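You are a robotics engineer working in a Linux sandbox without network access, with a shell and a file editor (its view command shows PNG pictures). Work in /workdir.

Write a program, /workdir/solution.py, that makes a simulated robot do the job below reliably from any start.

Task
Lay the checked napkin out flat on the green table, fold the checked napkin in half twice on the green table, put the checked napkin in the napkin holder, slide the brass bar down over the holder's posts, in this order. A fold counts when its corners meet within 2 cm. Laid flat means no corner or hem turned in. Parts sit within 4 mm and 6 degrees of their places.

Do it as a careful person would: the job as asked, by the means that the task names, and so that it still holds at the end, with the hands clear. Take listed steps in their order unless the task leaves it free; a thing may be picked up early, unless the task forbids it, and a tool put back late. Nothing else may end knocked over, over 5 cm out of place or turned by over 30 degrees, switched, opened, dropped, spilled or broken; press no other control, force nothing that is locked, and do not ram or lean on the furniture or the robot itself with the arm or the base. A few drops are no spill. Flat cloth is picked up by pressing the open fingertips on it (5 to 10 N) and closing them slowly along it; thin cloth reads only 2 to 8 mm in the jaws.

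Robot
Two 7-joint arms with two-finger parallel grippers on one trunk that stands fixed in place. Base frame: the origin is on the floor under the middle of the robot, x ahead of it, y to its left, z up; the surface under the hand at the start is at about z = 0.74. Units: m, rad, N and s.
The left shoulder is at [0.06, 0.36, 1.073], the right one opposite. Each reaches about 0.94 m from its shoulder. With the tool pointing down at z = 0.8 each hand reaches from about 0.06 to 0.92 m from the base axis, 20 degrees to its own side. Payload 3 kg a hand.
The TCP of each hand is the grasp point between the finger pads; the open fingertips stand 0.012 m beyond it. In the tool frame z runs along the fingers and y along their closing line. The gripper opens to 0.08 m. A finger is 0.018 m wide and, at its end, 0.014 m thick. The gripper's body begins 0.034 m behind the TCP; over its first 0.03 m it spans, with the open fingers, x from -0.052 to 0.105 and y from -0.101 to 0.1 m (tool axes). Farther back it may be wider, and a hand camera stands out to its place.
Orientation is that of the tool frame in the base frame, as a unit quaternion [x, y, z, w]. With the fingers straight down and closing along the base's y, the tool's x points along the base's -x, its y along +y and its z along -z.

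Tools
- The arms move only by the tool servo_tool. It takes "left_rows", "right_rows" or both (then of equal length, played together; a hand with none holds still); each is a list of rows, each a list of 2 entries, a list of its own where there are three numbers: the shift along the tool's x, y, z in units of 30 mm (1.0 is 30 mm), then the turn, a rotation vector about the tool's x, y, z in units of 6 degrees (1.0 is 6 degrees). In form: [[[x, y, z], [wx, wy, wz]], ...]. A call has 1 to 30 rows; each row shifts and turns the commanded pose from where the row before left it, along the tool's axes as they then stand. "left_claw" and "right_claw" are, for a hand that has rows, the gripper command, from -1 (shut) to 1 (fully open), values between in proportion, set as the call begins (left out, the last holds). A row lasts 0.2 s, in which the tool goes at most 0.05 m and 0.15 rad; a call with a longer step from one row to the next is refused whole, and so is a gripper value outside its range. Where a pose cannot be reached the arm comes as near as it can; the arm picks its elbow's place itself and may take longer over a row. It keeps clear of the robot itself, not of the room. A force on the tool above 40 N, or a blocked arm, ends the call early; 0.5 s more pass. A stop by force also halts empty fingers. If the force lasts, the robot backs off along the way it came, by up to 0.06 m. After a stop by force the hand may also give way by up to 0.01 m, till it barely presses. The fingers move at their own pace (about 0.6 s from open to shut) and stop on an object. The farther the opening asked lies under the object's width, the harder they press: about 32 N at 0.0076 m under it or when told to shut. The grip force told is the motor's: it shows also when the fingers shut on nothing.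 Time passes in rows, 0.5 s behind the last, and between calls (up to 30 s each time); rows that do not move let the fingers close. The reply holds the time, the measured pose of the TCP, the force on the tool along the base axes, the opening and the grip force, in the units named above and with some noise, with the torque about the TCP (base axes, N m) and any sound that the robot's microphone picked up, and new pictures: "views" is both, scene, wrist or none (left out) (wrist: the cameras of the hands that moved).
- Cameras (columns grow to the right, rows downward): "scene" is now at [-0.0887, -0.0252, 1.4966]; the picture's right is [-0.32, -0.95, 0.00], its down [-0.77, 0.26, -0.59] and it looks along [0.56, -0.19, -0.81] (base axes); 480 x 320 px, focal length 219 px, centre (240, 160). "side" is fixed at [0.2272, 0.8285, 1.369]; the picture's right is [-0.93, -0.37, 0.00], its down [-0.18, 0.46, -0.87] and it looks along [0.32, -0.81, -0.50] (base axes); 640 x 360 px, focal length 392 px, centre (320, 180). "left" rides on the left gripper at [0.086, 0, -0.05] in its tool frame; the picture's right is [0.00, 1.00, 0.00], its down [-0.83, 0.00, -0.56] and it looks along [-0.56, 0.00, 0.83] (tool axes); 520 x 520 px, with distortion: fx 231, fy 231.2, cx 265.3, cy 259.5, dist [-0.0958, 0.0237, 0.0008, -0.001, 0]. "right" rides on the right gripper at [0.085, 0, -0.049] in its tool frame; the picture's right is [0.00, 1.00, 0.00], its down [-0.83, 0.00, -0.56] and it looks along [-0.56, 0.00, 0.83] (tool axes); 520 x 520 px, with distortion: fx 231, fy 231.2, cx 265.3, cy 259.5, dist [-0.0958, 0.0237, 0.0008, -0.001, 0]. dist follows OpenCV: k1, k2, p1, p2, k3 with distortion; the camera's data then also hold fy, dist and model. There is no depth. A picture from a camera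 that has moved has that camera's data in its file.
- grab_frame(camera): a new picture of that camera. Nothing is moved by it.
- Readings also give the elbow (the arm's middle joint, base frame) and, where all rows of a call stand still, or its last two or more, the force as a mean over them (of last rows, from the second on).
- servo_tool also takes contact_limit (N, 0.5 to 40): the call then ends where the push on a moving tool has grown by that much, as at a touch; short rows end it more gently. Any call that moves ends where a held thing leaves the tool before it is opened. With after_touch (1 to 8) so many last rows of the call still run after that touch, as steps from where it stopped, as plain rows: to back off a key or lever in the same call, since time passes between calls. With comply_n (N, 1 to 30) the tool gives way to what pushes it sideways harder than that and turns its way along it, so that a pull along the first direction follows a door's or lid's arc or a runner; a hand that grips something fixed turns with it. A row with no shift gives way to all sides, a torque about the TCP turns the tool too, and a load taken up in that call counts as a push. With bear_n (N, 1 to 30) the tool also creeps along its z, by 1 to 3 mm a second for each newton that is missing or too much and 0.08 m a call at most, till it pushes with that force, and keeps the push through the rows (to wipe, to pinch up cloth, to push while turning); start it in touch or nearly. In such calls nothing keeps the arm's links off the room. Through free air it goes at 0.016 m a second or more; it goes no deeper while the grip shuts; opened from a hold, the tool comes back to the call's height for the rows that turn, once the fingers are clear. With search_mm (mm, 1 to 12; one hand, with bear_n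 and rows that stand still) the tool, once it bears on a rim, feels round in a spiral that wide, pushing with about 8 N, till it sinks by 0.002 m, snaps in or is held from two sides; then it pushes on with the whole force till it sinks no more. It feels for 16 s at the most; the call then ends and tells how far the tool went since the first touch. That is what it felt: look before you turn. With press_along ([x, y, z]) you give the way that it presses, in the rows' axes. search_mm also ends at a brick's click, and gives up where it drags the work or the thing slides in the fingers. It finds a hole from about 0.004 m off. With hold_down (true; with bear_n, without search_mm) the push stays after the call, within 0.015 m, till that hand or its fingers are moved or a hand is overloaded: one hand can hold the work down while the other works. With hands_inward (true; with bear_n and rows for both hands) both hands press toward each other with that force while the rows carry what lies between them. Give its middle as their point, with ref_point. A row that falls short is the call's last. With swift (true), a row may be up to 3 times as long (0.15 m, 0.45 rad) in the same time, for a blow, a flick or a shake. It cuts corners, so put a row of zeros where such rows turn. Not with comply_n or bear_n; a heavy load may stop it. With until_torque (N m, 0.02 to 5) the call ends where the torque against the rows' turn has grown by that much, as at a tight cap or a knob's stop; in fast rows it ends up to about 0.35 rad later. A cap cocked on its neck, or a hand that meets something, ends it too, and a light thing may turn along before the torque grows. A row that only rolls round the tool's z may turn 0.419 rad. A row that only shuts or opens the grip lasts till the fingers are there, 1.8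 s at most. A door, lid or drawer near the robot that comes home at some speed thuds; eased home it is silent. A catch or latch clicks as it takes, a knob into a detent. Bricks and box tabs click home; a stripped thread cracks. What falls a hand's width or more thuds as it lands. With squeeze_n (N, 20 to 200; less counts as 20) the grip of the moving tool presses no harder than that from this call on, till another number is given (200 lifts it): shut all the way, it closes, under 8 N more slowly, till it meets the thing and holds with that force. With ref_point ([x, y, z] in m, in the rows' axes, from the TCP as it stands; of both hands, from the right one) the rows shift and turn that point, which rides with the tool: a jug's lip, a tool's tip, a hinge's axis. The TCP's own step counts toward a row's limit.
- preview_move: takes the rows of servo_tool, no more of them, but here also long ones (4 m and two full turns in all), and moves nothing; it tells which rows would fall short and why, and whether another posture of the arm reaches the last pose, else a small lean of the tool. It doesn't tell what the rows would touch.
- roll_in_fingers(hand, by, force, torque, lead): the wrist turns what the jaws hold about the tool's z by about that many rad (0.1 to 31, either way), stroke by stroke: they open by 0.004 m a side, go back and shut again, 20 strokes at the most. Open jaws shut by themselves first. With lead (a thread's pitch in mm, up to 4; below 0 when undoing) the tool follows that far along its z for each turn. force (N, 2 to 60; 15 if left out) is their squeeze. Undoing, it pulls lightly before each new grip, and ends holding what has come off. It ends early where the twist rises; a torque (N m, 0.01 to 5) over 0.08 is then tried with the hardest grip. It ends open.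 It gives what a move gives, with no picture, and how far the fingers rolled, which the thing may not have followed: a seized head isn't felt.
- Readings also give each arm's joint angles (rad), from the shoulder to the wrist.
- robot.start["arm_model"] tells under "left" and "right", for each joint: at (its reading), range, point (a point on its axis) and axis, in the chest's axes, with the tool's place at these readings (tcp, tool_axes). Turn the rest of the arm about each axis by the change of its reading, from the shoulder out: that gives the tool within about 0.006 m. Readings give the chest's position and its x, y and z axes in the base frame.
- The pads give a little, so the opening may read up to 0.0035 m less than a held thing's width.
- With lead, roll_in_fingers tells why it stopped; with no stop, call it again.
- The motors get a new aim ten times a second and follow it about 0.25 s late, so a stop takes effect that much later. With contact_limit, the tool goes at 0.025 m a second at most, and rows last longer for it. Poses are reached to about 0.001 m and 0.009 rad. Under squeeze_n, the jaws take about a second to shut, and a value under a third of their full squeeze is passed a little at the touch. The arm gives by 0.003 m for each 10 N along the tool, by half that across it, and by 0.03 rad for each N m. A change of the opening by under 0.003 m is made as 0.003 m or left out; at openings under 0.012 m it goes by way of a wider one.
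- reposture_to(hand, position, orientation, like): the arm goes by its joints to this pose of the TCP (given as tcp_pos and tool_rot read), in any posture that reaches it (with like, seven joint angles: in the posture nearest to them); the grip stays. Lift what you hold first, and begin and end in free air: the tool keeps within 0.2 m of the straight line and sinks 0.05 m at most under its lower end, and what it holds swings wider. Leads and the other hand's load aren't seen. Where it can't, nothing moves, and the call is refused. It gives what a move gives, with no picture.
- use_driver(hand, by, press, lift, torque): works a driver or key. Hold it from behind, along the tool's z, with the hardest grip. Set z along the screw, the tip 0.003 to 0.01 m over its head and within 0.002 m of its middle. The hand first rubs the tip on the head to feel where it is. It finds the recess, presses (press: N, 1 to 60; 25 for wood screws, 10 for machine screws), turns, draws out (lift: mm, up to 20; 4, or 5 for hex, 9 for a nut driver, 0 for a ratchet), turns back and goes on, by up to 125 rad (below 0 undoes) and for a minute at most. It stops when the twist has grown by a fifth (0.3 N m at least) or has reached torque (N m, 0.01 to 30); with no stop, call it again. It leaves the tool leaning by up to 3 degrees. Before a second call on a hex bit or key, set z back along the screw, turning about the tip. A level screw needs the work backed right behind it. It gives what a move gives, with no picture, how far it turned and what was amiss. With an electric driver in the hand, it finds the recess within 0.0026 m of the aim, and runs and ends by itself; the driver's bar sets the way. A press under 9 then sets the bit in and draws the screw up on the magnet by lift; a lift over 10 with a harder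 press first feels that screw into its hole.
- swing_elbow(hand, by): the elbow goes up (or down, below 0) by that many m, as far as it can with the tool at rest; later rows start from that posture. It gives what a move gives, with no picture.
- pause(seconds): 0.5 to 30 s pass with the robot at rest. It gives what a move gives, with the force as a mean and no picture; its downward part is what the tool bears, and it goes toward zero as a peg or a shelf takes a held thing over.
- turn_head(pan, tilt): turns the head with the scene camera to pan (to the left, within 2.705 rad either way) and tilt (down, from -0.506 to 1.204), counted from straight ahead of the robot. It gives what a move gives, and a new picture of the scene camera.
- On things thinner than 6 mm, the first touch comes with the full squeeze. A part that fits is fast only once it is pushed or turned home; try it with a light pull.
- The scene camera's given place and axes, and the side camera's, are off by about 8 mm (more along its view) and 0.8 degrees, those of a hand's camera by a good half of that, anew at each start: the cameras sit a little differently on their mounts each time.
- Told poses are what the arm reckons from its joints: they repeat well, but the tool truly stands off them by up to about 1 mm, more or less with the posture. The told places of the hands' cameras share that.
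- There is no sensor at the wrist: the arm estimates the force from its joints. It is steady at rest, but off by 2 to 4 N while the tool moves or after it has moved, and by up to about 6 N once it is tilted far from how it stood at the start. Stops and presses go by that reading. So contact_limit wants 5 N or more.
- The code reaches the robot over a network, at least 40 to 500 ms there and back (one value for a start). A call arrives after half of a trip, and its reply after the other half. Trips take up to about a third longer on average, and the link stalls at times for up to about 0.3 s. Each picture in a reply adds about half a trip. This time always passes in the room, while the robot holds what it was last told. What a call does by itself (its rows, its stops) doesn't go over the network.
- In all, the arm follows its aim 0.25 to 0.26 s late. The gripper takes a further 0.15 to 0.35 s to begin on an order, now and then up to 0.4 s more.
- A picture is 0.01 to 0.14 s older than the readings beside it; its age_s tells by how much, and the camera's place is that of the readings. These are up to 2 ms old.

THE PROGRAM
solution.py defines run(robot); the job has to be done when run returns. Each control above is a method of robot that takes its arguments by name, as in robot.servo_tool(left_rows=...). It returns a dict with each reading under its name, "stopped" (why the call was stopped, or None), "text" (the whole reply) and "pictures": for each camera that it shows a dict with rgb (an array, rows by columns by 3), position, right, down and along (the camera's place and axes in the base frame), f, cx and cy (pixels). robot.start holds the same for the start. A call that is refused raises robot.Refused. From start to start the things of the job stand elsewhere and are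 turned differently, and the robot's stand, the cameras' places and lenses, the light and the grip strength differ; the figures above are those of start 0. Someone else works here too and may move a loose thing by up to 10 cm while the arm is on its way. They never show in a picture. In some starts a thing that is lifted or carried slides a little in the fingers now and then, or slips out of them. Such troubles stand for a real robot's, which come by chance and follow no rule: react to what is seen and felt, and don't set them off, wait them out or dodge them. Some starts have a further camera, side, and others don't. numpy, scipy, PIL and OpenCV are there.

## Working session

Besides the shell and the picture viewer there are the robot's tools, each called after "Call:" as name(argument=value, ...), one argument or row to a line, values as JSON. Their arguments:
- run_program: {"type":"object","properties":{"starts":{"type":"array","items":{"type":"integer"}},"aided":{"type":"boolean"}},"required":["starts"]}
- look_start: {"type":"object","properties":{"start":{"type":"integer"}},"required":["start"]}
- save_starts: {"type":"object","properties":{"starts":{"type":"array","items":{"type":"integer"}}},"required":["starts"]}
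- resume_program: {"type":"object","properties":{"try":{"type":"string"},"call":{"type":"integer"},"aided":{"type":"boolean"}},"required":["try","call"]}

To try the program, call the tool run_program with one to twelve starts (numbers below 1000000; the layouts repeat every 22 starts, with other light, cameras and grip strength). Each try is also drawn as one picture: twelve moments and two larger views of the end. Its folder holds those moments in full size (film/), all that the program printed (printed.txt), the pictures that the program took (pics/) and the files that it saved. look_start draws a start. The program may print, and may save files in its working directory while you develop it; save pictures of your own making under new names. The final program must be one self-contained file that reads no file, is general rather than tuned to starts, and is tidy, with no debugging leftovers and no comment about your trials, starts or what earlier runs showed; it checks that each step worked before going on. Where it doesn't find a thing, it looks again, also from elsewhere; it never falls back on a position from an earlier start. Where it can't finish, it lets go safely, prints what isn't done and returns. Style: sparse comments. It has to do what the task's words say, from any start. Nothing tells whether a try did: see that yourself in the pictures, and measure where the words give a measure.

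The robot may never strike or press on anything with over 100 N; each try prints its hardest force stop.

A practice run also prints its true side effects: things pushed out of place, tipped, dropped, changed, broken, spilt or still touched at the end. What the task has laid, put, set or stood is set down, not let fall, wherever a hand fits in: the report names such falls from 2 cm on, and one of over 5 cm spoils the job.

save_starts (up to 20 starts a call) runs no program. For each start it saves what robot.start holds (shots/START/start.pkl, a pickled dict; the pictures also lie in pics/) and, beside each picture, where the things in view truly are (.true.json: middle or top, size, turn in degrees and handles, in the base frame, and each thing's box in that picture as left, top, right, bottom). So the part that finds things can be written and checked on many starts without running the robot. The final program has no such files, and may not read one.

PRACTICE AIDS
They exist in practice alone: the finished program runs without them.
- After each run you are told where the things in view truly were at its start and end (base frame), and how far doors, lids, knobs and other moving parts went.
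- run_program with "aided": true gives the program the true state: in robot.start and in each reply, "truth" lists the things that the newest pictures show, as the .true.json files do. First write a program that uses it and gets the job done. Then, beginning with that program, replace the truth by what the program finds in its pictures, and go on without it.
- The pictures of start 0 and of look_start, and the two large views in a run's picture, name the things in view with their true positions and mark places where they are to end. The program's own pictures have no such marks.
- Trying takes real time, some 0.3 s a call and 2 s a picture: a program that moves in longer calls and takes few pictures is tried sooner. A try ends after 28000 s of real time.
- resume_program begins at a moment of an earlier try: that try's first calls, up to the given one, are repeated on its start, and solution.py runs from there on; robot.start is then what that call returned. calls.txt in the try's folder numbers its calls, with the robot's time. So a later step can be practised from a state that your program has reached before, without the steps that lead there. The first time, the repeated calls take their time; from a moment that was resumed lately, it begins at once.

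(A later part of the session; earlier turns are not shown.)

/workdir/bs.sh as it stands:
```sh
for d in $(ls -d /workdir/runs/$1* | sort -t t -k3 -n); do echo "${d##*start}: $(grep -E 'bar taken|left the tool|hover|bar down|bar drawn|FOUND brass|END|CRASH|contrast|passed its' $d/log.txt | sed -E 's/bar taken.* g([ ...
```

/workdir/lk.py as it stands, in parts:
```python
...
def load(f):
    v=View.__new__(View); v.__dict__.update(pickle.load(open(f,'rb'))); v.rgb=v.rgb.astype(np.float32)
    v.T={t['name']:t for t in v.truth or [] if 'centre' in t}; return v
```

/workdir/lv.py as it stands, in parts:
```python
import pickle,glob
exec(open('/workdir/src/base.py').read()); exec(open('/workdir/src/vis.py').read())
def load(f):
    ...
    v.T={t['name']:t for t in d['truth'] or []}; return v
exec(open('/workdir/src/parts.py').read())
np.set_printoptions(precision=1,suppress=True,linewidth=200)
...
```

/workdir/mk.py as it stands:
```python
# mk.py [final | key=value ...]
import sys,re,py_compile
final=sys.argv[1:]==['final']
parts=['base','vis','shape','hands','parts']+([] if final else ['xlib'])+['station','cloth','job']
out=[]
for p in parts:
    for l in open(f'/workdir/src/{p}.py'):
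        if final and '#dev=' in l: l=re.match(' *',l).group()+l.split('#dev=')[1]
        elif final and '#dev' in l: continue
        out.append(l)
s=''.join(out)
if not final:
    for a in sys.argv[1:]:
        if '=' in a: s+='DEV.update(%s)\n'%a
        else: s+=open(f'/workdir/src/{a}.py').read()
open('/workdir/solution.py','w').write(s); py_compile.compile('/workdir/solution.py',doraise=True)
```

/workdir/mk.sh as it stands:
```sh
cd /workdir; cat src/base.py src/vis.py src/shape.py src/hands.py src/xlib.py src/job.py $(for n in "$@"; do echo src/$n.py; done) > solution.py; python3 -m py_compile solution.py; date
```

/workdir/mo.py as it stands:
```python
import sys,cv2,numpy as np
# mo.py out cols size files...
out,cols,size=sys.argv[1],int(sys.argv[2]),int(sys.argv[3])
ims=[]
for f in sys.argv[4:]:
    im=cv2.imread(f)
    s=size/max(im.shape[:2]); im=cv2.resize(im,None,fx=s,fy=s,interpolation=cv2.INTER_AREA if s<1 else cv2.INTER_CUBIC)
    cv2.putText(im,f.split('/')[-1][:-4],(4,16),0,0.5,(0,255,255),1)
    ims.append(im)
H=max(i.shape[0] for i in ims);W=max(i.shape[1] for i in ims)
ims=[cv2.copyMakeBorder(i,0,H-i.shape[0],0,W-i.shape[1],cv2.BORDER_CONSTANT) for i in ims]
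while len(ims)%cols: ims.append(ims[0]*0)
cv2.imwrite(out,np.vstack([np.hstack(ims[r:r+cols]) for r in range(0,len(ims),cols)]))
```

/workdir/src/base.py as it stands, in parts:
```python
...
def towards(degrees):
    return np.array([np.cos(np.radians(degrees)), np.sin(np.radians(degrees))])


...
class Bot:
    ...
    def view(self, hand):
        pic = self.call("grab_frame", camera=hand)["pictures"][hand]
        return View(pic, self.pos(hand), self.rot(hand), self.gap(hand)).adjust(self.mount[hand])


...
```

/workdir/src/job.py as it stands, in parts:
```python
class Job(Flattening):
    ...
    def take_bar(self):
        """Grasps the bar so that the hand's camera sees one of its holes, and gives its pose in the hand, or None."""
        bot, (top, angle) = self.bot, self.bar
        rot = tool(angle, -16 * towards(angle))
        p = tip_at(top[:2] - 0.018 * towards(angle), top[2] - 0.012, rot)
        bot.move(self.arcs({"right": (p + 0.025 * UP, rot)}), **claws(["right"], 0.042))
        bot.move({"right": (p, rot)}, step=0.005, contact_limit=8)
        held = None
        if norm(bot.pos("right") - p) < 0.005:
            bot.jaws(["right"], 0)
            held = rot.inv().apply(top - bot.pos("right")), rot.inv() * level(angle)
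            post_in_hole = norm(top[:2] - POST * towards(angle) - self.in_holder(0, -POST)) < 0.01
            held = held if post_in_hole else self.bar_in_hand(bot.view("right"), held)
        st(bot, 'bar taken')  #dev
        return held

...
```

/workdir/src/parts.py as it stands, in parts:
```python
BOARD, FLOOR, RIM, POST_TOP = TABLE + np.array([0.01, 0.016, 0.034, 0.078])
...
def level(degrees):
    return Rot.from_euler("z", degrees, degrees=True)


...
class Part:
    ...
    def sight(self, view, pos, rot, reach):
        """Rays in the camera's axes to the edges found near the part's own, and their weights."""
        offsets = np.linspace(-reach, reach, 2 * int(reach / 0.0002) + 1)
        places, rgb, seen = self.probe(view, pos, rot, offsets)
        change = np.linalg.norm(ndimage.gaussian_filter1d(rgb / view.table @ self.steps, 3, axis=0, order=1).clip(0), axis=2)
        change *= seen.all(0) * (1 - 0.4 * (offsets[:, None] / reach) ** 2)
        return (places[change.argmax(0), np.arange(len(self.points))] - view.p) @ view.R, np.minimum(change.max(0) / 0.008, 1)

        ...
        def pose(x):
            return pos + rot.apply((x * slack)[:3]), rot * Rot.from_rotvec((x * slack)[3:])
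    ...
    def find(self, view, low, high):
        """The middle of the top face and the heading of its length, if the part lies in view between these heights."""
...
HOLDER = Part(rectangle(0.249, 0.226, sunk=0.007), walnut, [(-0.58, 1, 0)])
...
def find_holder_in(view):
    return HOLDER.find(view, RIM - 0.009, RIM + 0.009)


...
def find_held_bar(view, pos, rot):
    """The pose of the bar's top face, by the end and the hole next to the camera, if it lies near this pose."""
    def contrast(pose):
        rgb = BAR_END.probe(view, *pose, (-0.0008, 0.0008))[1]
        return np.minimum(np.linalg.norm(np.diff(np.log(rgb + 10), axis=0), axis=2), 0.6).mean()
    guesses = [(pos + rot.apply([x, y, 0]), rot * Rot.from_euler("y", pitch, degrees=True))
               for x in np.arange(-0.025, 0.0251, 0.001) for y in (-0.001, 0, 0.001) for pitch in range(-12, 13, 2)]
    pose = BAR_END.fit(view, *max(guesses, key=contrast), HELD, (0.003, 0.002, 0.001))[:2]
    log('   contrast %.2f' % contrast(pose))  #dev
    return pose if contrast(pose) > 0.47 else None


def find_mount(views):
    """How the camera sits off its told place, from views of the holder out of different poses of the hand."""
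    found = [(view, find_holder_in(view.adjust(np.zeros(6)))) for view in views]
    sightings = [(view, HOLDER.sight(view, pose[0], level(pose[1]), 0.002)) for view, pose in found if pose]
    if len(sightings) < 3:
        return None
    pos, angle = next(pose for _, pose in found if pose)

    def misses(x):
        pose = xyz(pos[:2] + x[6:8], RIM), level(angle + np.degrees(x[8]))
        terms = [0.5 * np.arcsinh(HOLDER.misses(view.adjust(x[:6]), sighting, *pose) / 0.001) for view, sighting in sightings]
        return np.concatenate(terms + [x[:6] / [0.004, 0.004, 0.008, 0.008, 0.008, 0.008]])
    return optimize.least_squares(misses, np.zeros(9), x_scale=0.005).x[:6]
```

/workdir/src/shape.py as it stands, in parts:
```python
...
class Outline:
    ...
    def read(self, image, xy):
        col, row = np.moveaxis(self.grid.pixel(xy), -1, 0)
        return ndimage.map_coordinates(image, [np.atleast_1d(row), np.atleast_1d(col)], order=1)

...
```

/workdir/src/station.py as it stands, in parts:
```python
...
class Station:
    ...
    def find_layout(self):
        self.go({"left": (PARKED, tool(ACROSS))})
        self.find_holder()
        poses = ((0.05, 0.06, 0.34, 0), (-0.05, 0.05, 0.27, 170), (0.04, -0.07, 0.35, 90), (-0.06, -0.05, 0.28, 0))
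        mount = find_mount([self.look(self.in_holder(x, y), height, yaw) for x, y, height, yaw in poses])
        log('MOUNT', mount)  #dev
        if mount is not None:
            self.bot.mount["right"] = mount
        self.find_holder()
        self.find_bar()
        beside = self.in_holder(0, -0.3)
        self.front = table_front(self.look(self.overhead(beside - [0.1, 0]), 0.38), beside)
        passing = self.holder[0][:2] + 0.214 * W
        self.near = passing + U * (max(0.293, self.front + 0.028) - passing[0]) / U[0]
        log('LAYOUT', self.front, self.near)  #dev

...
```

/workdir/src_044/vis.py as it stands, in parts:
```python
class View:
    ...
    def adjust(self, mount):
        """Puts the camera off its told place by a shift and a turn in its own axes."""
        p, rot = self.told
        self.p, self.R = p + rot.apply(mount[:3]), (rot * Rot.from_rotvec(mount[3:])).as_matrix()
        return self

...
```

```bash
cd /workdir && bash bs.sh 050
```

```text
1: F[-0.8 0.3 7. 0. ] F[-0.8 0.4 6.6 0.1] c0.57 T(0.0258) SLIP F[-1.2 -0.5 6.9 0. ] DRAWN F[-0.5 0.2 6.9 0.5] DRAWN F[-0.8 0.7 6.9 0.5] c0.60 T(0.0258) c0.60 H[ 1., 1., 50.] D0.791 F[-1. 0. 7.1 0.3] END 4 real 178 t 151 
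3: F[-10.2 7.6 -1. 1.1] F[-10.1 7.7 -1.1 1.2] T(0.0418) F[-10.1 7.6 -1.6 1.1] T(0.0418) F[-10.1 7.9 -1.3 1.2] T(0.0422) F[-10.1 7.9 -1. 1.1] T(0.0418) F[-10.1 7.8 -1.1 1.2] T(0.0418) F[-10.1 7.8 -1.1 1.2] T(0.0418) F[-10.2 8.1 -1. 1.2] T(0.0418) F[-10.2 8. -0.8 1.2] T(0.0418) F[-10. 7.9 -1.1 1.1] T(0.0418) F[-10. 7.9 -1.3 1.1] T(0.0418) F[-10. 7.9 -1.1 1.1] T(0.0418) F[-10.1 7.8 -0.9 1.2] T(0.0418) END 3 real 265 t 235 
7: F[-0.3 -0.3 6.9 0.5] F[-0. -0.5 6.7 0.5] c0.60 T(0.0258) c0.60 H[ 0., 0., 47.] D0.793 F[-0.2 -1.4 6.8 0. ] END 4 real 130 t 87 
8: F[ 0.9 -0.2 7.1 0.1] F[ 0.7 -0.1 6.8 0.2] c0.59 T(0.0258) c0.60 H[ 1., 1., 50.] D0.79 F[ 1. -0.4 7.2 0. ] END 4 real 124 t 81 
9: F[ 0.5 -9.8 -4.3 3.2] F[ 0.4 -9. -3.9 3.1] T(0.042) F[ 0.4 -8.8 -4.3 3.1] FORCE T(0.042) F[ 0.5 -9. -4.3 3.1] T(0.0421) F[ 0.4 -9. -4. 3.1] T(0.042) F[ 0.7 -9.2 -4.3 3.1] T(0.0419) F[ 0.3 -9.2 -4.4 3.1] T(0.042) F[ 0.2 -9. -4.2 3.2] T(0.042) F[ 0.4 -9. -4. 3.1] FORCE T(0.042) F[ 0.6 -8.9 -4.2 3.1] T(0.042) F[ 0.5 -9. -4.1 3.1] T(0.042) F[ 0.7 -9.2 -4.4 3.1] T(0.042) F[ 0.5 -9.1 -4.2 3.1] FORCE T(0.042) END 3 real 255 t 256 
11: F[ 0.1 0.4 7.3 -0.2] F[-0.1 0.3 7.3 -0.2] c0.49 T(0.0257) c0.50 H[ 0., 0., 51.] D0.791 F[-0.1 0.5 7.6 -0.3] END 4 real 124 t 90 
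12: F[ 1.9 -0.3 7.1 0.1] F[ 1.9 -0.4 7.4 0.2] c0.58 T(0.0258) c0.60 H[ 0., 1., 50.] D0.79 F[1.8 0.2 7.7 0.4] END 4 real 121 t 82 
13: F[-0.8 -0.6 7.4 -0. ] F[-0.6 -0.3 7.2 -0. ] c0.60 T(0.0259) c0.60 H[ 1., 1., 50.] D0.789 F[-1.5 -0.3 7.4 0.1] END 4 real 130 t 92 
14: F[-0.7 0.3 7.1 0.4] F[-0.5 0. 7.3 0.3] c0.46 T(0.0257) F[-0.6 0. 7.1 0.6] c0.46 T(0.0257) F[-0.9 -0.4 7.2 -0. ] c0.46 T(0.0257) F[-0.9 0. 7.2 0.3] c0.46 T(0.0257) F[-1.1 0.4 7.3 0.4] c0.46 T(0.0257) F[-0.4 0.1 7.3 0.7] c0.46 T(0.0257) F[-1. 0.3 7.4 0.8] c0.46 T(0.0257) F[-0.1 0.2 7.1 -0. ] c0.46 T(0.0257) F[-1.3 -0.4 7.1 0.4] c0.46 T(0.0257) F[-0.7 0.2 7.2 0.6] c0.46 T(0.0257) F[-1. -0.1 7.2 -0. ] c0.46 T(0.0257) F[-1. -0.4 7.2 0.1] c0.46 T(0.0257) END 3 real 292 t 287 
15: F[ 1. 1. 7. -0.2] F[ 1.2 0.9 6.9 -0.2] c0.60 T(0.0257) c0.60 H[-1., 1., 50.] D0.79 F[1.4 0.6 7.1 0.1] END 4 real 124 t 90 
```

```bash
cd /workdir && grep "   part" runs/050_start3/log.txt | sed -n '7,9p'; grep "   part" runs/050_start9/log.txt | sed -n '7,9p';  grep "   part" runs/048_start3/log.txt | sed -n '7,8p';grep "   part" runs/048_start9/log.txt | sed -n '7,8p'; grep "   part" runs/050_start*/log.txt | grep " 0.76[2-5]\]" | awk '{print $1,$4}' | sort | uniq | awk '{printf "%s:%s ", substr($1,15,2),$2}'; f() { ls runs/$1/pics/*right.png | sed -n "$2p"; }; python3 mo.py v/a.png 3 520 $(f 050_start3 9) $(f 050_start9 9) $(f 050_start14 14)
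```

```text
   part 0.69 0.81 [ 0.43  -0.012  0.766] 91.0402330736211
   part 0.92 0.94 [ 0.267 -0.012  0.756] 91.13207191825073
   part 0.66 0.76 [ 0.431 -0.012  0.766] 91.01807696906059
   part 0.63 0.58 [ 0.426 -0.088  0.773] 3.158394972328807
   part 0.66 0.63 [ 0.423 -0.07   0.773] 3.0783482090226073
   part 0.84 0.53 [ 0.287 -0.082  0.752] 93.37474220413739
   part 0.75 0.75 [ 0.44  -0.02   0.774] 90.22416945598306
   part 0.97 0.94 [ 0.275 -0.02   0.764] 90.28226021574818
   part 0.91 0.95 [ 0.276 -0.07   0.765] 90.39446513517765
   part 0.74 0.78 [ 0.441 -0.069  0.774] 90.28494186237856
1/:0.96 1/:0.98 1/:0.99 11:0.97 12:0.94 13:0.98 13:0.99 14:0.92 14:0.96 14:0.97 14:0.98 14:0.99 15:0.93 15:0.96 7/:1.00 8/:0.96 
```

View /workdir/v/a.png

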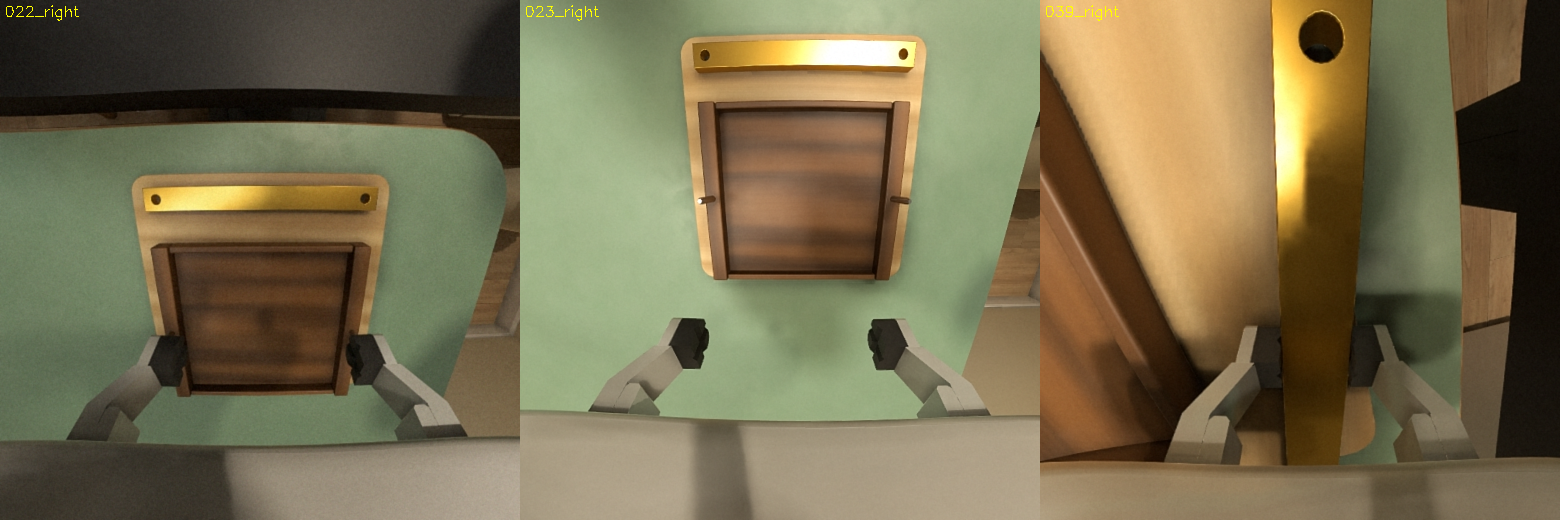

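```bash
cd /workdir && for r in 050_start3 048_start3 050_start9 048_start9; do echo $r; sed -n '1,/MOUNT/p' runs/$r/log.txt | grep -v "^REP" | cut -c1-100; done; for d in runs/048_start* runs/050_start*; do python3 -c "
import json,sys
j=json.load(open('$d/pics/000_right.json')); print('${d##*start}',j['f'],j['cx'],j['cy'],j['dist'][:2],end=' | ')"; done
```

```text
050_start3
   part 0.67 0.67 [ 0.432 -0.031  0.776] 0.25181055087783477
   part 0.66 0.66 [ 0.43  -0.03   0.775] 0.42949359485328387
FOUND napkin holder (array([ 0.43 , -0.03 ,  0.775]), 0.42949359485328387) [-11.8 -10.4  -8.6 -89.6]
   part 0.66 0.67 [ 0.434 -0.032  0.776] 0.30265633431775996
   part 0.66 0.47 [ 0.417 -0.007  0.773] 0.05419612751741454
   part 0.67 0.67 [ 0.418 -0.003  0.777] 0.34560908650311717
   part 0.57 0.50 [ 0.427 -0.028  0.774] 0.47757444416988903
MOUNT [ 0.007 -0.01  -0.005  0.02   0.007 -0.009]
048_start3
   part 0.76 0.77 [ 0.448 -0.021  0.765] 90.42916562745022
   part 0.77 0.76 [ 0.448 -0.021  0.765] 90.39592607224249
FOUND napkin holder (array([ 0.448, -0.021,  0.765]), 90.39592607224249) [  6.3  -0.7 -19.4   0.4]
   part 0.72 0.73 [ 0.449 -0.021  0.766] 90.31914315093934
   part 0.81 0.76 [ 0.432 -0.018  0.764] 90.30907144827376
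   part 0.69 0.69 [ 0.441 -0.012  0.765] 90.51608253798781
   part 0.76 0.77 [ 0.448 -0.02   0.764] 90.39948438146692
MOUNT [-0.001 -0.005 -0.012 -0.002  0.003  0.005]
050_start9
   part 0.63 0.60 [ 0.424 -0.074  0.773] 0.287101431776037
   part 0.63 0.63 [ 0.423 -0.056  0.774] 0.2421451404433128
FOUND napkin holder (array([ 0.423, -0.056,  0.774]), 0.2421451404433128) [-19.5  14.3 -10.2 -89.8]
   part 0.66 0.66 [ 0.426 -0.056  0.775] 0.22370960700946796
   part 0.65 0.35 [ 0.449 -0.06   0.78 ] 90.11749179281665
   part 0.55 0.53 [ 0.412 -0.078  0.774] 0.2562057812697418
   part 0.54 0.37 [ 0.42  -0.073  0.771] 0.3137441407977235
MOUNT [-0.01   0.002  0.001 -0.     0.005 -0.051]
048_start9
   part 0.80 0.76 [ 0.441 -0.064  0.762] 90.27683854268187
FOUND napkin holder (array([ 0.441, -0.064,  0.762]), 90.27683854268187) [ -0.6   5.6 -21.7   0.3]
   part 0.70 0.76 [ 0.442 -0.064  0.761] 90.28572500571599
   part 0.72 0.63 [ 0.439 -0.073  0.763] 90.17494217049652
   part 0.70 0.62 [ 0.436 -0.069  0.765] 90.32318439007423
   part 0.73 0.77 [ 0.441 -0.065  0.764] 90.2524972805685
MOUNT [ 0.     0.004 -0.011  0.003 -0.014 -0.005]
0 231.0 265.3 259.5 [-0.0958, 0.0237] | 1 231.0 265.3 259.5 [-0.0958, 0.0237] | 10 231.0 265.3 259.5 [-0.0958, 0.0237] | 11 231.0 265.3 259.5 [-0.0958, 0.0237] | 12 231.0 265.3 259.5 [-0.0958, 0.0237] | 2 231.0 265.3 259.5 [-0.0958, 0.0237] | 3 231.0 265.3 259.5 [-0.0958, 0.0237] | 4 231.0 265.3 259.5 [-0.0958, 0.0237] | 5 231.0 265.3 259.5 [-0.0958, 0.0237] | 6 231.0 265.3 259.5 [-0.0958, 0.0237] | 8 231.0 265.3 259.5 [-0.0958, 0.0237] | 9 231.0 265.3 259.5 [-0.0958, 0.0237] | 1 231.0 265.3 259.5 [-0.0958, 0.0237] | 11 231.0 265.3 259.5 [-0.0958, 0.0237] | 12 231.0 265.3 259.5 [-0.0958, 0.0237] | 13 231.0 265.3 259.5 [-0.0958, 0.0237] | 14 231.0 265.3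 259.5 [-0.0958, 0.0237] | 15 231.0 265.3 259.5 [-0.0958, 0.0237] | 3 231.0 265.3 259.5 [-0.0958, 0.0237] | 7 231.0 265.3 259.5 [-0.0958, 0.0237] | 8 231.0 265.3 259.5 [-0.0958, 0.0237] | 9 231.0 265.3 259.5 [-0.0958, 0.0237] | 
```

```bash
cd /workdir && python3 - <<'E'
s=open('src/parts.py').read()
s=s.replace('''    return HOLDER.find(view, RIM - 0.009, RIM + 0.009)''','''    leeway = 0.009 if view.adjusted else 0.025
    return HOLDER.find(view, RIM - leeway, RIM + leeway)''').replace('contrast(pose) > 0.47','contrast(pose) > 0.45')
s=s.replace('''    sightings = [(view, HOLDER.sight(view, pose[0], level(pose[1]), 0.002)) for view, pose in found if pose]
    if len(sightings) < 3:
        return None
    pos, angle = next(pose for _, pose in found if pose)
''','''    sightings = [(view, HOLDER.sight(view, pose[0], level(pose[1]), 0.002)) for view, pose in found if pose and abs(pose[1] - angle) < 5]
    if len(sightings) < 3:
        return None
''').replace('def find_mount(views):','def find_mount(views, pos, angle):')
s=s.replace('''from views of the holder out of different poses of the hand."""''','''from views of the holder out of different poses of the hand."""''')
open('src/parts.py','w').write(s)
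s=open('src/vis.py').read()
s=s.replace('''        p, rot = self.told
''','''        (p, rot), self.adjusted = self.told, mount.any()
''')
open('src/vis.py','w').write(s)
s=open('src/station.py').read()
s=s.replace('for x, y, height, yaw in poses])','for x, y, height, yaw in poses], *self.holder)')
open('src/station.py','w').write(s)
s=open('src/job.py').read()
s=s.replace('top[:2] - 0.018 * towards(angle)','top[:2] - 0.028 * towards(angle)')
open('src/job.py','w').write(s)
E
python3 mk.py bar=True guard
```

```text
(no output)
```

Call:
run_program(
  starts=[3,9,14,16,17,18,19,20,21,23,25,29],
  aided=true,
)

```text
start 3: the program ran to its end; ended at 133 s after 68 calls; force stops 0; side effects: none; picture: runs/051_start3/film.png
truly, at the start (base frame, m): checked napkin middle [0.598, -0.76, 0.76], its own corners [[0.698, -0.708, 0.741], [0.639, -0.82, 0.741], [0.624, -0.823, 0.756], [0.471, -0.656, 0.741]], 29% lying open; green table top [0.596, -0.3, 0.74], turned -90.0 degrees; napkin holder top [0.442, -0.02, 0.756], turned -90.0 degrees; brass bar middle [0.277, -0.02, 0.757], turned -90.0 degrees; napkin holder middle [0.442, -0.02, 0.784], turned -90.0 degrees; slim maple board middle [0.405, -0.02, 0.745], turned -90.0 degrees
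truly, at the end (base frame, m): checked napkin middle [0.598, -0.76, 0.76], its own corners [[0.698, -0.708, 0.741], [0.639, -0.82, 0.741], [0.624, -0.823, 0.756], [0.471, -0.656, 0.741]], 29% lying open; green table top [0.596, -0.3, 0.74], turned -90.0 degrees; napkin holder top [0.442, -0.02, 0.756], turned -90.0 degrees; brass bar middle [0.443, -0.02, 0.781], turned -90.0 degrees; napkin holder middle [0.442, -0.02, 0.784], turned -90.0 degrees; slim maple board middle [0.405, -0.02, 0.745], turned -90.0 degrees

start 9: the program ran to its end; ended at 87 s after 41 calls; force stops 0; side effects: none; picture: runs/051_start9/film.png
truly, at the start (base frame, m): checked napkin middle [0.631, -0.789, 0.763], its own corners [[0.723, -0.776, 0.747], [0.648, -0.866, 0.741], [0.667, -0.858, 0.761], [0.587, -0.676, 0.741]], 21% lying open; green table top [0.596, -0.35, 0.74], turned -90.0 degrees; napkin holder top [0.442, -0.07, 0.756], turned -90.0 degrees; brass bar middle [0.277, -0.07, 0.757], turned -90.0 degrees; napkin holder middle [0.442, -0.07, 0.784], turned -90.0 degrees; slim maple board middle [0.405, -0.07, 0.745], turned -90.0 degrees
truly, at the end (base frame, m): checked napkin middle [0.631, -0.789, 0.763], its own corners [[0.723, -0.776, 0.747], [0.648, -0.866, 0.741], [0.667, -0.858, 0.761], [0.587, -0.676, 0.741]], 21% lying open; green table top [0.596, -0.35, 0.74], turned -90.0 degrees; napkin holder top [0.442, -0.07, 0.756], turned -90.0 degrees; brass bar middle [0.441, -0.069, 0.781], turned -90.0 degrees; napkin holder middle [0.442, -0.07, 0.784], turned -90.0 degrees; slim maple board middle [0.405, -0.07, 0.745], turned -90.0 degrees

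start 14: the program ran to its end; ended at 97 s after 46 calls; force stops 0; side effects: none; picture: runs/051_start14/film.png
truly, at the start (base frame, m): checked napkin middle [0.552, -0.694, 0.764], its own corners [[0.648, -0.698, 0.741], [0.555, -0.765, 0.742], [0.533, -0.778, 0.76], [0.522, -0.577, 0.741]], 29% lying open; green table top [0.646, -0.3, 0.74], turned -90.0 degrees; napkin holder top [0.492, -0.02, 0.756], turned -90.0 degrees; brass bar middle [0.322, 0.056, 0.757], turned -104.0 degrees; napkin holder middle [0.492, -0.02, 0.784], turned -90.0 degrees; slim maple board middle [0.455, -0.02, 0.745], turned -90.0 degrees
truly, at the end (base frame, m): checked napkin middle [0.552, -0.694, 0.764], its own corners [[0.648, -0.698, 0.741], [0.555, -0.765, 0.742], [0.533, -0.778, 0.76], [0.522, -0.577, 0.741]], 29% lying open; green table top [0.646, -0.3, 0.74], turned -90.0 degrees; napkin holder top [0.492, -0.02, 0.756], turned -90.0 degrees; brass bar middle [0.493, -0.019, 0.781], turned -90.0 degrees; napkin holder middle [0.492, -0.02, 0.784], turned -90.0 degrees; slim maple board middle [0.455, -0.02, 0.745], turned -90.0 degrees

start 16: the program ran to its end; ended at 84 s after 42 calls; force stops 0; side effects: none; picture: runs/051_start16/film.png
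truly, at the start (base frame, m): checked napkin middle [0.564, -0.756, 0.763], its own corners [[0.65, -0.679, 0.748], [0.62, -0.808, 0.742], [0.639, -0.786, 0.76], [0.477, -0.66, 0.741]], 22% lying open; green table top [0.596, -0.35, 0.74], turned -90.0 degrees; napkin holder top [0.442, -0.07, 0.756], turned -90.0 degrees; brass bar middle [0.276, 0.016, 0.757], turned -98.0 degrees; napkin holder middle [0.442, -0.07, 0.784], turned -90.0 degrees; slim maple board middle [0.405, -0.07, 0.745], turned -90.0 degrees
truly, at the end (base frame, m): checked napkin middle [0.564, -0.756, 0.763], its own corners [[0.65, -0.679, 0.748], [0.62, -0.808, 0.742], [0.639, -0.786, 0.76], [0.477, -0.66, 0.741]], 22% lying open; green table top [0.596, -0.35, 0.74], turned -90.0 degrees; napkin holder top [0.442, -0.07, 0.756], turned -90.0 degrees; brass bar middle [0.443, -0.069, 0.781], turned -90.0 degrees; napkin holder middle [0.442, -0.07, 0.784], turned -90.0 degrees; slim maple board middle [0.405, -0.07, 0.745], turned -90.0 degrees

start 17: the program ran to its end; ended at 147 s after 68 calls; force stops 0; side effects: none; picture: runs/051_start17/film.png
truly, at the start (base frame, m): checked napkin middle [0.583, -0.699, 0.761], its own corners [[0.649, -0.619, 0.741], [0.639, -0.74, 0.741], [0.657, -0.781, 0.764], [0.476, -0.638, 0.741]], 28% lying open; green table top [0.646, -0.3, 0.74], turned -90.0 degrees; napkin holder top [0.492, -0.02, 0.756], turned -90.0 degrees; brass bar middle [0.319, 0.069, 0.757], turned 96.0 degrees; napkin holder middle [0.492, -0.02, 0.784], turned -90.0 degrees; slim maple board middle [0.455, -0.02, 0.745], turned -90.0 degrees
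truly, at the end (base frame, m): checked napkin middle [0.583, -0.699, 0.761], its own corners [[0.649, -0.619, 0.741], [0.639, -0.74, 0.741], [0.657, -0.781, 0.764], [0.476, -0.638, 0.741]], 28% lying open; green table top [0.646, -0.3, 0.74], turned -90.0 degrees; napkin holder top [0.492, -0.02, 0.756], turned -90.0 degrees; brass bar middle [0.491, -0.02, 0.781], turned 90.0 degrees; napkin holder middle [0.492, -0.02, 0.784], turned -90.0 degrees; slim maple board middle [0.455, -0.02, 0.745], turned -90.0 degrees

start 18: the program ran to its end; ended at 97 s after 44 calls; force stops 0; side effects: none; picture: runs/051_start18/film.png
truly, at the start (base frame, m): checked napkin middle [0.545, -0.715, 0.764], its own corners [[0.604, -0.633, 0.741], [0.605, -0.749, 0.742], [0.565, -0.757, 0.748], [0.413, -0.642, 0.741]], 27% lying open; green table top [0.596, -0.3, 0.74], turned -90.0 degrees; napkin holder top [0.442, -0.02, 0.756], turned -90.0 degrees; brass bar middle [0.277, -0.02, 0.757], turned -90.0 degrees; napkin holder middle [0.442, -0.02, 0.784], turned -90.0 degrees; slim maple board middle [0.405, -0.02, 0.745], turned -90.0 degrees
truly, at the end (base frame, m): checked napkin middle [0.545, -0.715, 0.764], its own corners [[0.604, -0.633, 0.741], [0.605, -0.749, 0.742], [0.565, -0.757, 0.748], [0.413, -0.642, 0.741]], 27% lying open; green table top [0.596, -0.3, 0.74], turned -90.0 degrees; napkin holder top [0.442, -0.02, 0.756], turned -90.0 degrees; brass bar middle [0.442, -0.019, 0.781], turned -89.0 degrees; napkin holder middle [0.442, -0.02, 0.784], turned -90.0 degrees; slim maple board middle [0.405, -0.02, 0.745], turned -90.0 degrees

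start 19: the program ran to its end; ended at 95 s after 44 calls; force stops 0; side effects: none; picture: runs/051_start19/film.png
truly, at the start (base frame, m): checked napkin middle [0.562, -0.733, 0.761], its own corners [[0.656, -0.683, 0.741], [0.608, -0.794, 0.742], [0.59, -0.847, 0.747], [0.466, -0.638, 0.741]], 28% lying open; green table top [0.596, -0.3, 0.74], turned -90.0 degrees; napkin holder top [0.442, -0.02, 0.756], turned -90.0 degrees; brass bar middle [0.277, -0.02, 0.757], turned -90.0 degrees; napkin holder middle [0.442, -0.02, 0.784], turned -90.0 degrees; slim maple board middle [0.405, -0.02, 0.745], turned -90.0 degrees
truly, at the end (base frame, m): checked napkin middle [0.562, -0.733, 0.761], its own corners [[0.656, -0.683, 0.741], [0.608, -0.794, 0.742], [0.59, -0.847, 0.747], [0.466, -0.638, 0.741]], 28% lying open; green table top [0.596, -0.3, 0.74], turned -90.0 degrees; napkin holder top [0.442, -0.02, 0.756], turned -90.0 degrees; brass bar middle [0.44, -0.019, 0.781], turned -90.0 degrees; napkin holder middle [0.442, -0.02, 0.784], turned -90.0 degrees; slim maple board middle [0.405, -0.02, 0.745], turned -90.0 degrees

start 20: the program ran to its end; ended at 102 s after 44 calls; force stops 0; side effects: none; picture: runs/051_start20/film.png
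truly, at the start (base frame, m): checked napkin middle [0.613, -0.717, 0.764], its own corners [[0.687, -0.67, 0.741], [0.647, -0.777, 0.741], [0.598, -0.821, 0.782], [0.528, -0.636, 0.741]], 23% lying open; green table top [0.646, -0.3, 0.74], turned -90.0 degrees; napkin holder top [0.492, -0.02, 0.756], turned -90.0 degrees; brass bar middle [0.327, -0.02, 0.757], turned -90.0 degrees; napkin holder middle [0.492, -0.02, 0.784], turned -90.0 degrees; slim maple board middle [0.455, -0.02, 0.745], turned -90.0 degrees
truly, at the end (base frame, m): checked napkin middle [0.613, -0.717, 0.764], its own corners [[0.687, -0.67, 0.741], [0.647, -0.777, 0.741], [0.598, -0.821, 0.782], [0.528, -0.636, 0.741]], 23% lying open; green table top [0.646, -0.3, 0.74], turned -90.0 degrees; napkin holder top [0.492, -0.02, 0.756], turned -90.0 degrees; brass bar middle [0.492, -0.019, 0.781], turned -89.0 degrees; napkin holder middle [0.492, -0.02, 0.784], turned -90.0 degrees; slim maple board middle [0.455, -0.02, 0.745], turned -90.0 degrees

start 21: the program ran to its end; ended at 130 s after 62 calls; force stops 0; side effects: none; picture: runs/051_start21/film.png
truly, at the start (base frame, m): checked napkin middle [0.523, -0.727, 0.762], its own corners [[0.617, -0.697, 0.741], [0.557, -0.794, 0.742], [0.563, -0.778, 0.771], [0.457, -0.631, 0.741]], 21% lying open; green table top [0.596, -0.3, 0.74], turned -90.0 degrees; napkin holder top [0.442, -0.02, 0.756], turned -90.0 degrees; brass bar middle [0.277, -0.02, 0.757], turned -90.0 degrees; napkin holder middle [0.442, -0.02, 0.784], turned -90.0 degrees; slim maple board middle [0.405, -0.02, 0.745], turned -90.0 degrees
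truly, at the end (base frame, m): checked napkin middle [0.523, -0.727, 0.762], its own corners [[0.617, -0.697, 0.741], [0.557, -0.794, 0.742], [0.563, -0.778, 0.771], [0.457, -0.631, 0.741]], 21% lying open; green table top [0.596, -0.3, 0.74], turned -90.0 degrees; napkin holder top [0.442, -0.02, 0.756], turned -90.0 degrees; brass bar middle [0.443, -0.02, 0.781], turned -90.0 degrees; napkin holder middle [0.442, -0.02, 0.784], turned -90.0 degrees; slim maple board middle [0.405, -0.02, 0.745], turned -90.0 degrees

start 23: the program ran to its end; ended at 92 s after 42 calls; force stops 0; side effects: none; picture: runs/051_start23/film.png
truly, at the start (base frame, m): checked napkin middle [0.519, -0.756, 0.76], its own corners [[0.61, -0.705, 0.741], [0.564, -0.825, 0.752], [0.56, -0.812, 0.757], [0.453, -0.69, 0.741]], 25% lying open; green table top [0.596, -0.35, 0.74], turned -90.0 degrees; napkin holder top [0.442, -0.07, 0.756], turned -90.0 degrees; brass bar middle [0.277, -0.07, 0.757], turned -90.0 degrees; napkin holder middle [0.442, -0.07, 0.784], turned -90.0 degrees; slim maple board middle [0.405, -0.07, 0.745], turned -90.0 degrees
truly, at the end (base frame, m): checked napkin middle [0.519, -0.756, 0.76], its own corners [[0.61, -0.705, 0.741], [0.564, -0.825, 0.752], [0.56, -0.812, 0.757], [0.453, -0.69, 0.741]], 25% lying open; green table top [0.596, -0.35, 0.74], turned -90.0 degrees; napkin holder top [0.442, -0.07, 0.756], turned -90.0 degrees; brass bar middle [0.442, -0.069, 0.781], turned -90.0 degrees; napkin holder middle [0.442, -0.07, 0.784], turned -90.0 degrees; slim maple board middle [0.405, -0.07, 0.745], turned -90.0 degrees

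start 25: the program ran to its end; ended at 92 s after 44 calls; force stops 0; side effects: none; picture: runs/051_start25/film.png
truly, at the start (base frame, m): checked napkin middle [0.598, -0.76, 0.76], its own corners [[0.698, -0.708, 0.741], [0.639, -0.82, 0.741], [0.624, -0.823, 0.756], [0.471, -0.656, 0.741]], 29% lying open; green table top [0.596, -0.3, 0.74], turned -90.0 degrees; napkin holder top [0.442, -0.02, 0.756], turned -90.0 degrees; brass bar middle [0.277, -0.02, 0.757], turned -90.0 degrees; napkin holder middle [0.442, -0.02, 0.784], turned -90.0 degrees; slim maple board middle [0.405, -0.02, 0.745], turned -90.0 degrees
truly, at the end (base frame, m): checked napkin middle [0.598, -0.76, 0.76], its own corners [[0.698, -0.708, 0.741], [0.639, -0.82, 0.741], [0.624, -0.823, 0.756], [0.471, -0.656, 0.741]], 29% lying open; green table top [0.596, -0.3, 0.74], turned -90.0 degrees; napkin holder top [0.442, -0.02, 0.756], turned -90.0 degrees; brass bar middle [0.441, -0.019, 0.781], turned -90.0 degrees; napkin holder middle [0.442, -0.02, 0.784], turned -90.0 degrees; slim maple board middle [0.405, -0.02, 0.745], turned -90.0 degrees

start 29: the program ran to its end; ended at 108 s after 44 calls; force stops 0; side effects: none; picture: runs/051_start29/film.png
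truly, at the start (base frame, m): checked napkin middle [0.591, -0.734, 0.761], its own corners [[0.691, -0.693, 0.741], [0.62, -0.771, 0.74], [0.615, -0.762, 0.786], [0.457, -0.628, 0.741]], 29% lying open; green table top [0.596, -0.3, 0.74], turned -90.0 degrees; napkin holder top [0.442, -0.02, 0.756], turned -90.0 degrees; brass bar middle [0.267, 0.074, 0.757], turned -103.0 degrees; napkin holder middle [0.442, -0.02, 0.784], turned -90.0 degrees; slim maple board middle [0.405, -0.02, 0.745], turned -90.0 degrees
truly, at the end (base frame, m): checked napkin middle [0.591, -0.734, 0.761], its own corners [[0.691, -0.693, 0.741], [0.62, -0.771, 0.74], [0.615, -0.762, 0.786], [0.457, -0.628, 0.741]], 29% lying open; green table top [0.596, -0.3, 0.74], turned -90.0 degrees; napkin holder top [0.442, -0.02, 0.756], turned -90.0 degrees; brass bar middle [0.443, -0.019, 0.781], turned -90.0 degrees; napkin holder middle [0.442, -0.02, 0.784], turned -90.0 degrees; slim maple board middle [0.405, -0.02, 0.745], turned -90.0 degrees
```

```bash
cd /workdir && bash bs.sh 051; grep -h MOUNT runs/051*/log.txt
```

```text
3: F[-1.5 -0.3 7. 0.3] F[-1.7 -0.2 7.2 0.3] c0.59 T(0.0257) SLIP F[-2.1 0.2 7.1 0.3] c0.60 T(0.0257) SLIP F[-1.6 -0.1 7. 0.5] c0.60 T(0.0257) c0.59 H[ 0., 1., 50.] D0.791 F[-1.7 0.6 6.6 0.1] END 4 real 198 t 132 
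9: F[-1.2 0.4 7.3 0.2] F[-1.4 0.6 7.3 0.2] c0.60 T(0.0258) c0.57 H[-1., 1., 50.] D0.79 F[-1.1 0.5 6.6 0.4] END 4 real 147 t 87 
14: F[-0.6 0. 7.1 0.3] F[-0.6 0.3 7.2 0.4] c0.60 T(0.0257) c0.54 H[ 0., 1., 49.] D0.79 F[-1.1 0.4 7.4 0.7] END 4 real 151 t 97 
16: F[ 0.9 -0.5 7.1 0. ] F[ 1.3 -0.4 6.9 0. ] c0.60 T(0.0256) c0.57 H[ 1., 2., 50.] D0.791 F[ 0.8 -0.7 6.7 0.4] END 4 real 143 t 84 
17: F[-0.6 -2.3 6.4 -0.2] F[-0.6 -2.4 6.6 -0.2] c0.59 T(0.0258) SLIP F[-0.3 -1.8 6.6 0.3] DRAWN F[-0.9 -1.6 6.4 0.2] c0.59 T(0.0258) c0.59 H[ 1., 1., 50.] D0.789 F[-0.9 -1.7 7.1 -0.4] END 4 real 204 t 147 
18: F[-0.7 1.7 7.3 0.2] F[-0.8 1.6 7.2 0.2] c0.59 T(0.0256) c0.60 H[-1., 1., 50.] D0.79 F[-0.8 1.7 7.1 -0.2] END 4 real 163 t 96 
19: F[-0.2 -0.9 7.5 0.2] F[-0. -1. 7.3 0.2] c0.59 T(0.0258) c0.60 H[ 0., 1., 50.] D0.79 F[ 0.1 -0.5 7.4 0.2] END 4 real 146 t 95 
20: F[ 0.1 -0.2 7.3 0.2] F[-0.1 -0.2 7.4 0.2] c0.59 T(0.0257) c0.58 H[-1., 1., 50.] D0.79 F[-0.3 -0.2 7.1 -0.3] END 4 real 150 t 102 
21: F[0.4 1. 7.6 0.1] F[0.1 1. 7.4 0.2] T(0.042) F[0.1 0.7 7.3 0.2] DRAWN F[0.2 0.9 7.5 0.4] c0.59 T(0.0256) c0.60 H[ 0., 1., 50.] D0.791 F[ 0.2 1.2 7.4 -0.1] END 4 real 183 t 130 
23: F[0.8 0.1 7.3 0.1] F[0.9 0.1 7. 0.1] c0.55 T(0.0257) c0.57 H[-1., 1., 50.] D0.79 F[ 1.1 -0.5 7.7 0.1] END 4 real 156 t 92 
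25: F[-1. -1.5 7.5 0.1] F[-1.3 -1.3 7.1 0.1] c0.57 T(0.0258) c0.58 H[ 0., 1., 50.] D0.79 F[-1.4 -1.1 7.8 0. ] END 4 real 161 t 92 
29: F[-0.7 1.3 7. 0.7] F[-0.8 1.2 7.2 0.7] c0.60 T(0.0259) c0.57 H[ 1., 1., 51.] D0.789 F[-0.2 0.9 7.4 0.3] END 4 real 153 t 108 
MOUNT [-0.004  0.005  0.008 -0.003  0.006 -0.005]
MOUNT [ 0.001 -0.003 -0.004  0.008 -0.005 -0.008]
MOUNT [-0.002  0.003  0.005 -0.006 -0.001 -0.002]
MOUNT [ 0.003 -0.002  0.009 -0.003 -0.003  0.005]
MOUNT [-0.     0.004  0.003  0.008 -0.005  0.007]
MOUNT [-0.005 -0.003 -0.    -0.002 -0.005  0.001]
MOUNT [-0.001  0.003  0.003 -0.005  0.004  0.001]
MOUNT [-0.003 -0.     0.006  0.002 -0.002 -0.002]
MOUNT [ 0.    -0.001  0.005  0.003  0.004  0.005]
MOUNT [ 0.002  0.006  0.     0.001 -0.001 -0.003]
MOUNT [-0.    -0.005 -0.012 -0.001  0.002  0.005]
MOUNT [-0.     0.004 -0.01   0.002 -0.013 -0.003]
```

```bash
cd /workdir && cp -r src src_051 && python3 mk.py moves=7 guard
```

```text
(no output)
```

Call:
run_program(
  starts=[2,5],
  aided=true,
)

```text
start 2: the program ran to its end; ended at 284 s after 115 calls; force stops 0; side effects: none; picture: runs/052_start2/film.png
truly, at the start (base frame, m): checked napkin middle [0.547, -0.731, 0.76], its own corners [[0.65, -0.701, 0.741], [0.567, -0.777, 0.741], [0.573, -0.781, 0.778], [0.492, -0.62, 0.741]], 26% lying open; green table top [0.596, -0.3, 0.74], turned -90.0 degrees; napkin holder top [0.442, -0.02, 0.756], turned -90.0 degrees; brass bar middle [0.277, -0.02, 0.757], turned -90.0 degrees; napkin holder middle [0.442, -0.02, 0.784], turned -90.0 degrees; slim maple board middle [0.405, -0.02, 0.745], turned -90.0 degrees
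truly, at the end (base frame, m): checked napkin middle [0.669, -0.351, 0.742], its own corners [[0.625, -0.572, 0.744], [0.817, -0.444, 0.741], [0.685, -0.141, 0.741], [0.449, -0.304, 0.741]], 86% lying open; green table top [0.596, -0.3, 0.74], turned -90.0 degrees; napkin holder top [0.442, -0.02, 0.756], turned -90.0 degrees; brass bar middle [0.277, -0.02, 0.757], turned -90.0 degrees; napkin holder middle [0.442, -0.02, 0.784], turned -90.0 degrees
Stopped: the napkin did not come to lie flat. Not done: laying the napkin flat, folding it twice, putting it in the holder, sliding the bar over the posts.

start 5: the program ran to its end; ended at 260 s after 130 calls; force stops 0; side effects: none; picture: runs/052_start5/film.png
truly, at the start (base frame, m): checked napkin middle [0.522, -0.798, 0.762], its own corners [[0.618, -0.765, 0.741], [0.561, -0.866, 0.741], [0.542, -0.876, 0.783], [0.425, -0.684, 0.741]], 27% lying open; green table top [0.596, -0.35, 0.74], turned -90.0 degrees; napkin holder top [0.442, -0.07, 0.756], turned -90.0 degrees; brass bar middle [0.277, -0.07, 0.757], turned -90.0 degrees; napkin holder middle [0.442, -0.07, 0.784], turned -90.0 degrees; slim maple board middle [0.405, -0.07, 0.745], turned -90.0 degrees
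truly, at the end (base frame, m): checked napkin middle [0.701, -0.335, 0.747], its own corners [[0.595, -0.166, 0.741], [0.698, -0.181, 0.741], [0.86, -0.458, 0.741], [0.604, -0.457, 0.764]], 64% lying open; green table top [0.596, -0.35, 0.74], turned -90.0 degrees; napkin holder top [0.442, -0.07, 0.756], turned -90.0 degrees; brass bar middle [0.277, -0.07, 0.757], turned -90.0 degrees
Stopped: the napkin did not come to lie flat. Not done: laying the napkin flat, folding it twice, putting it in the holder, sliding the bar over the posts.
```

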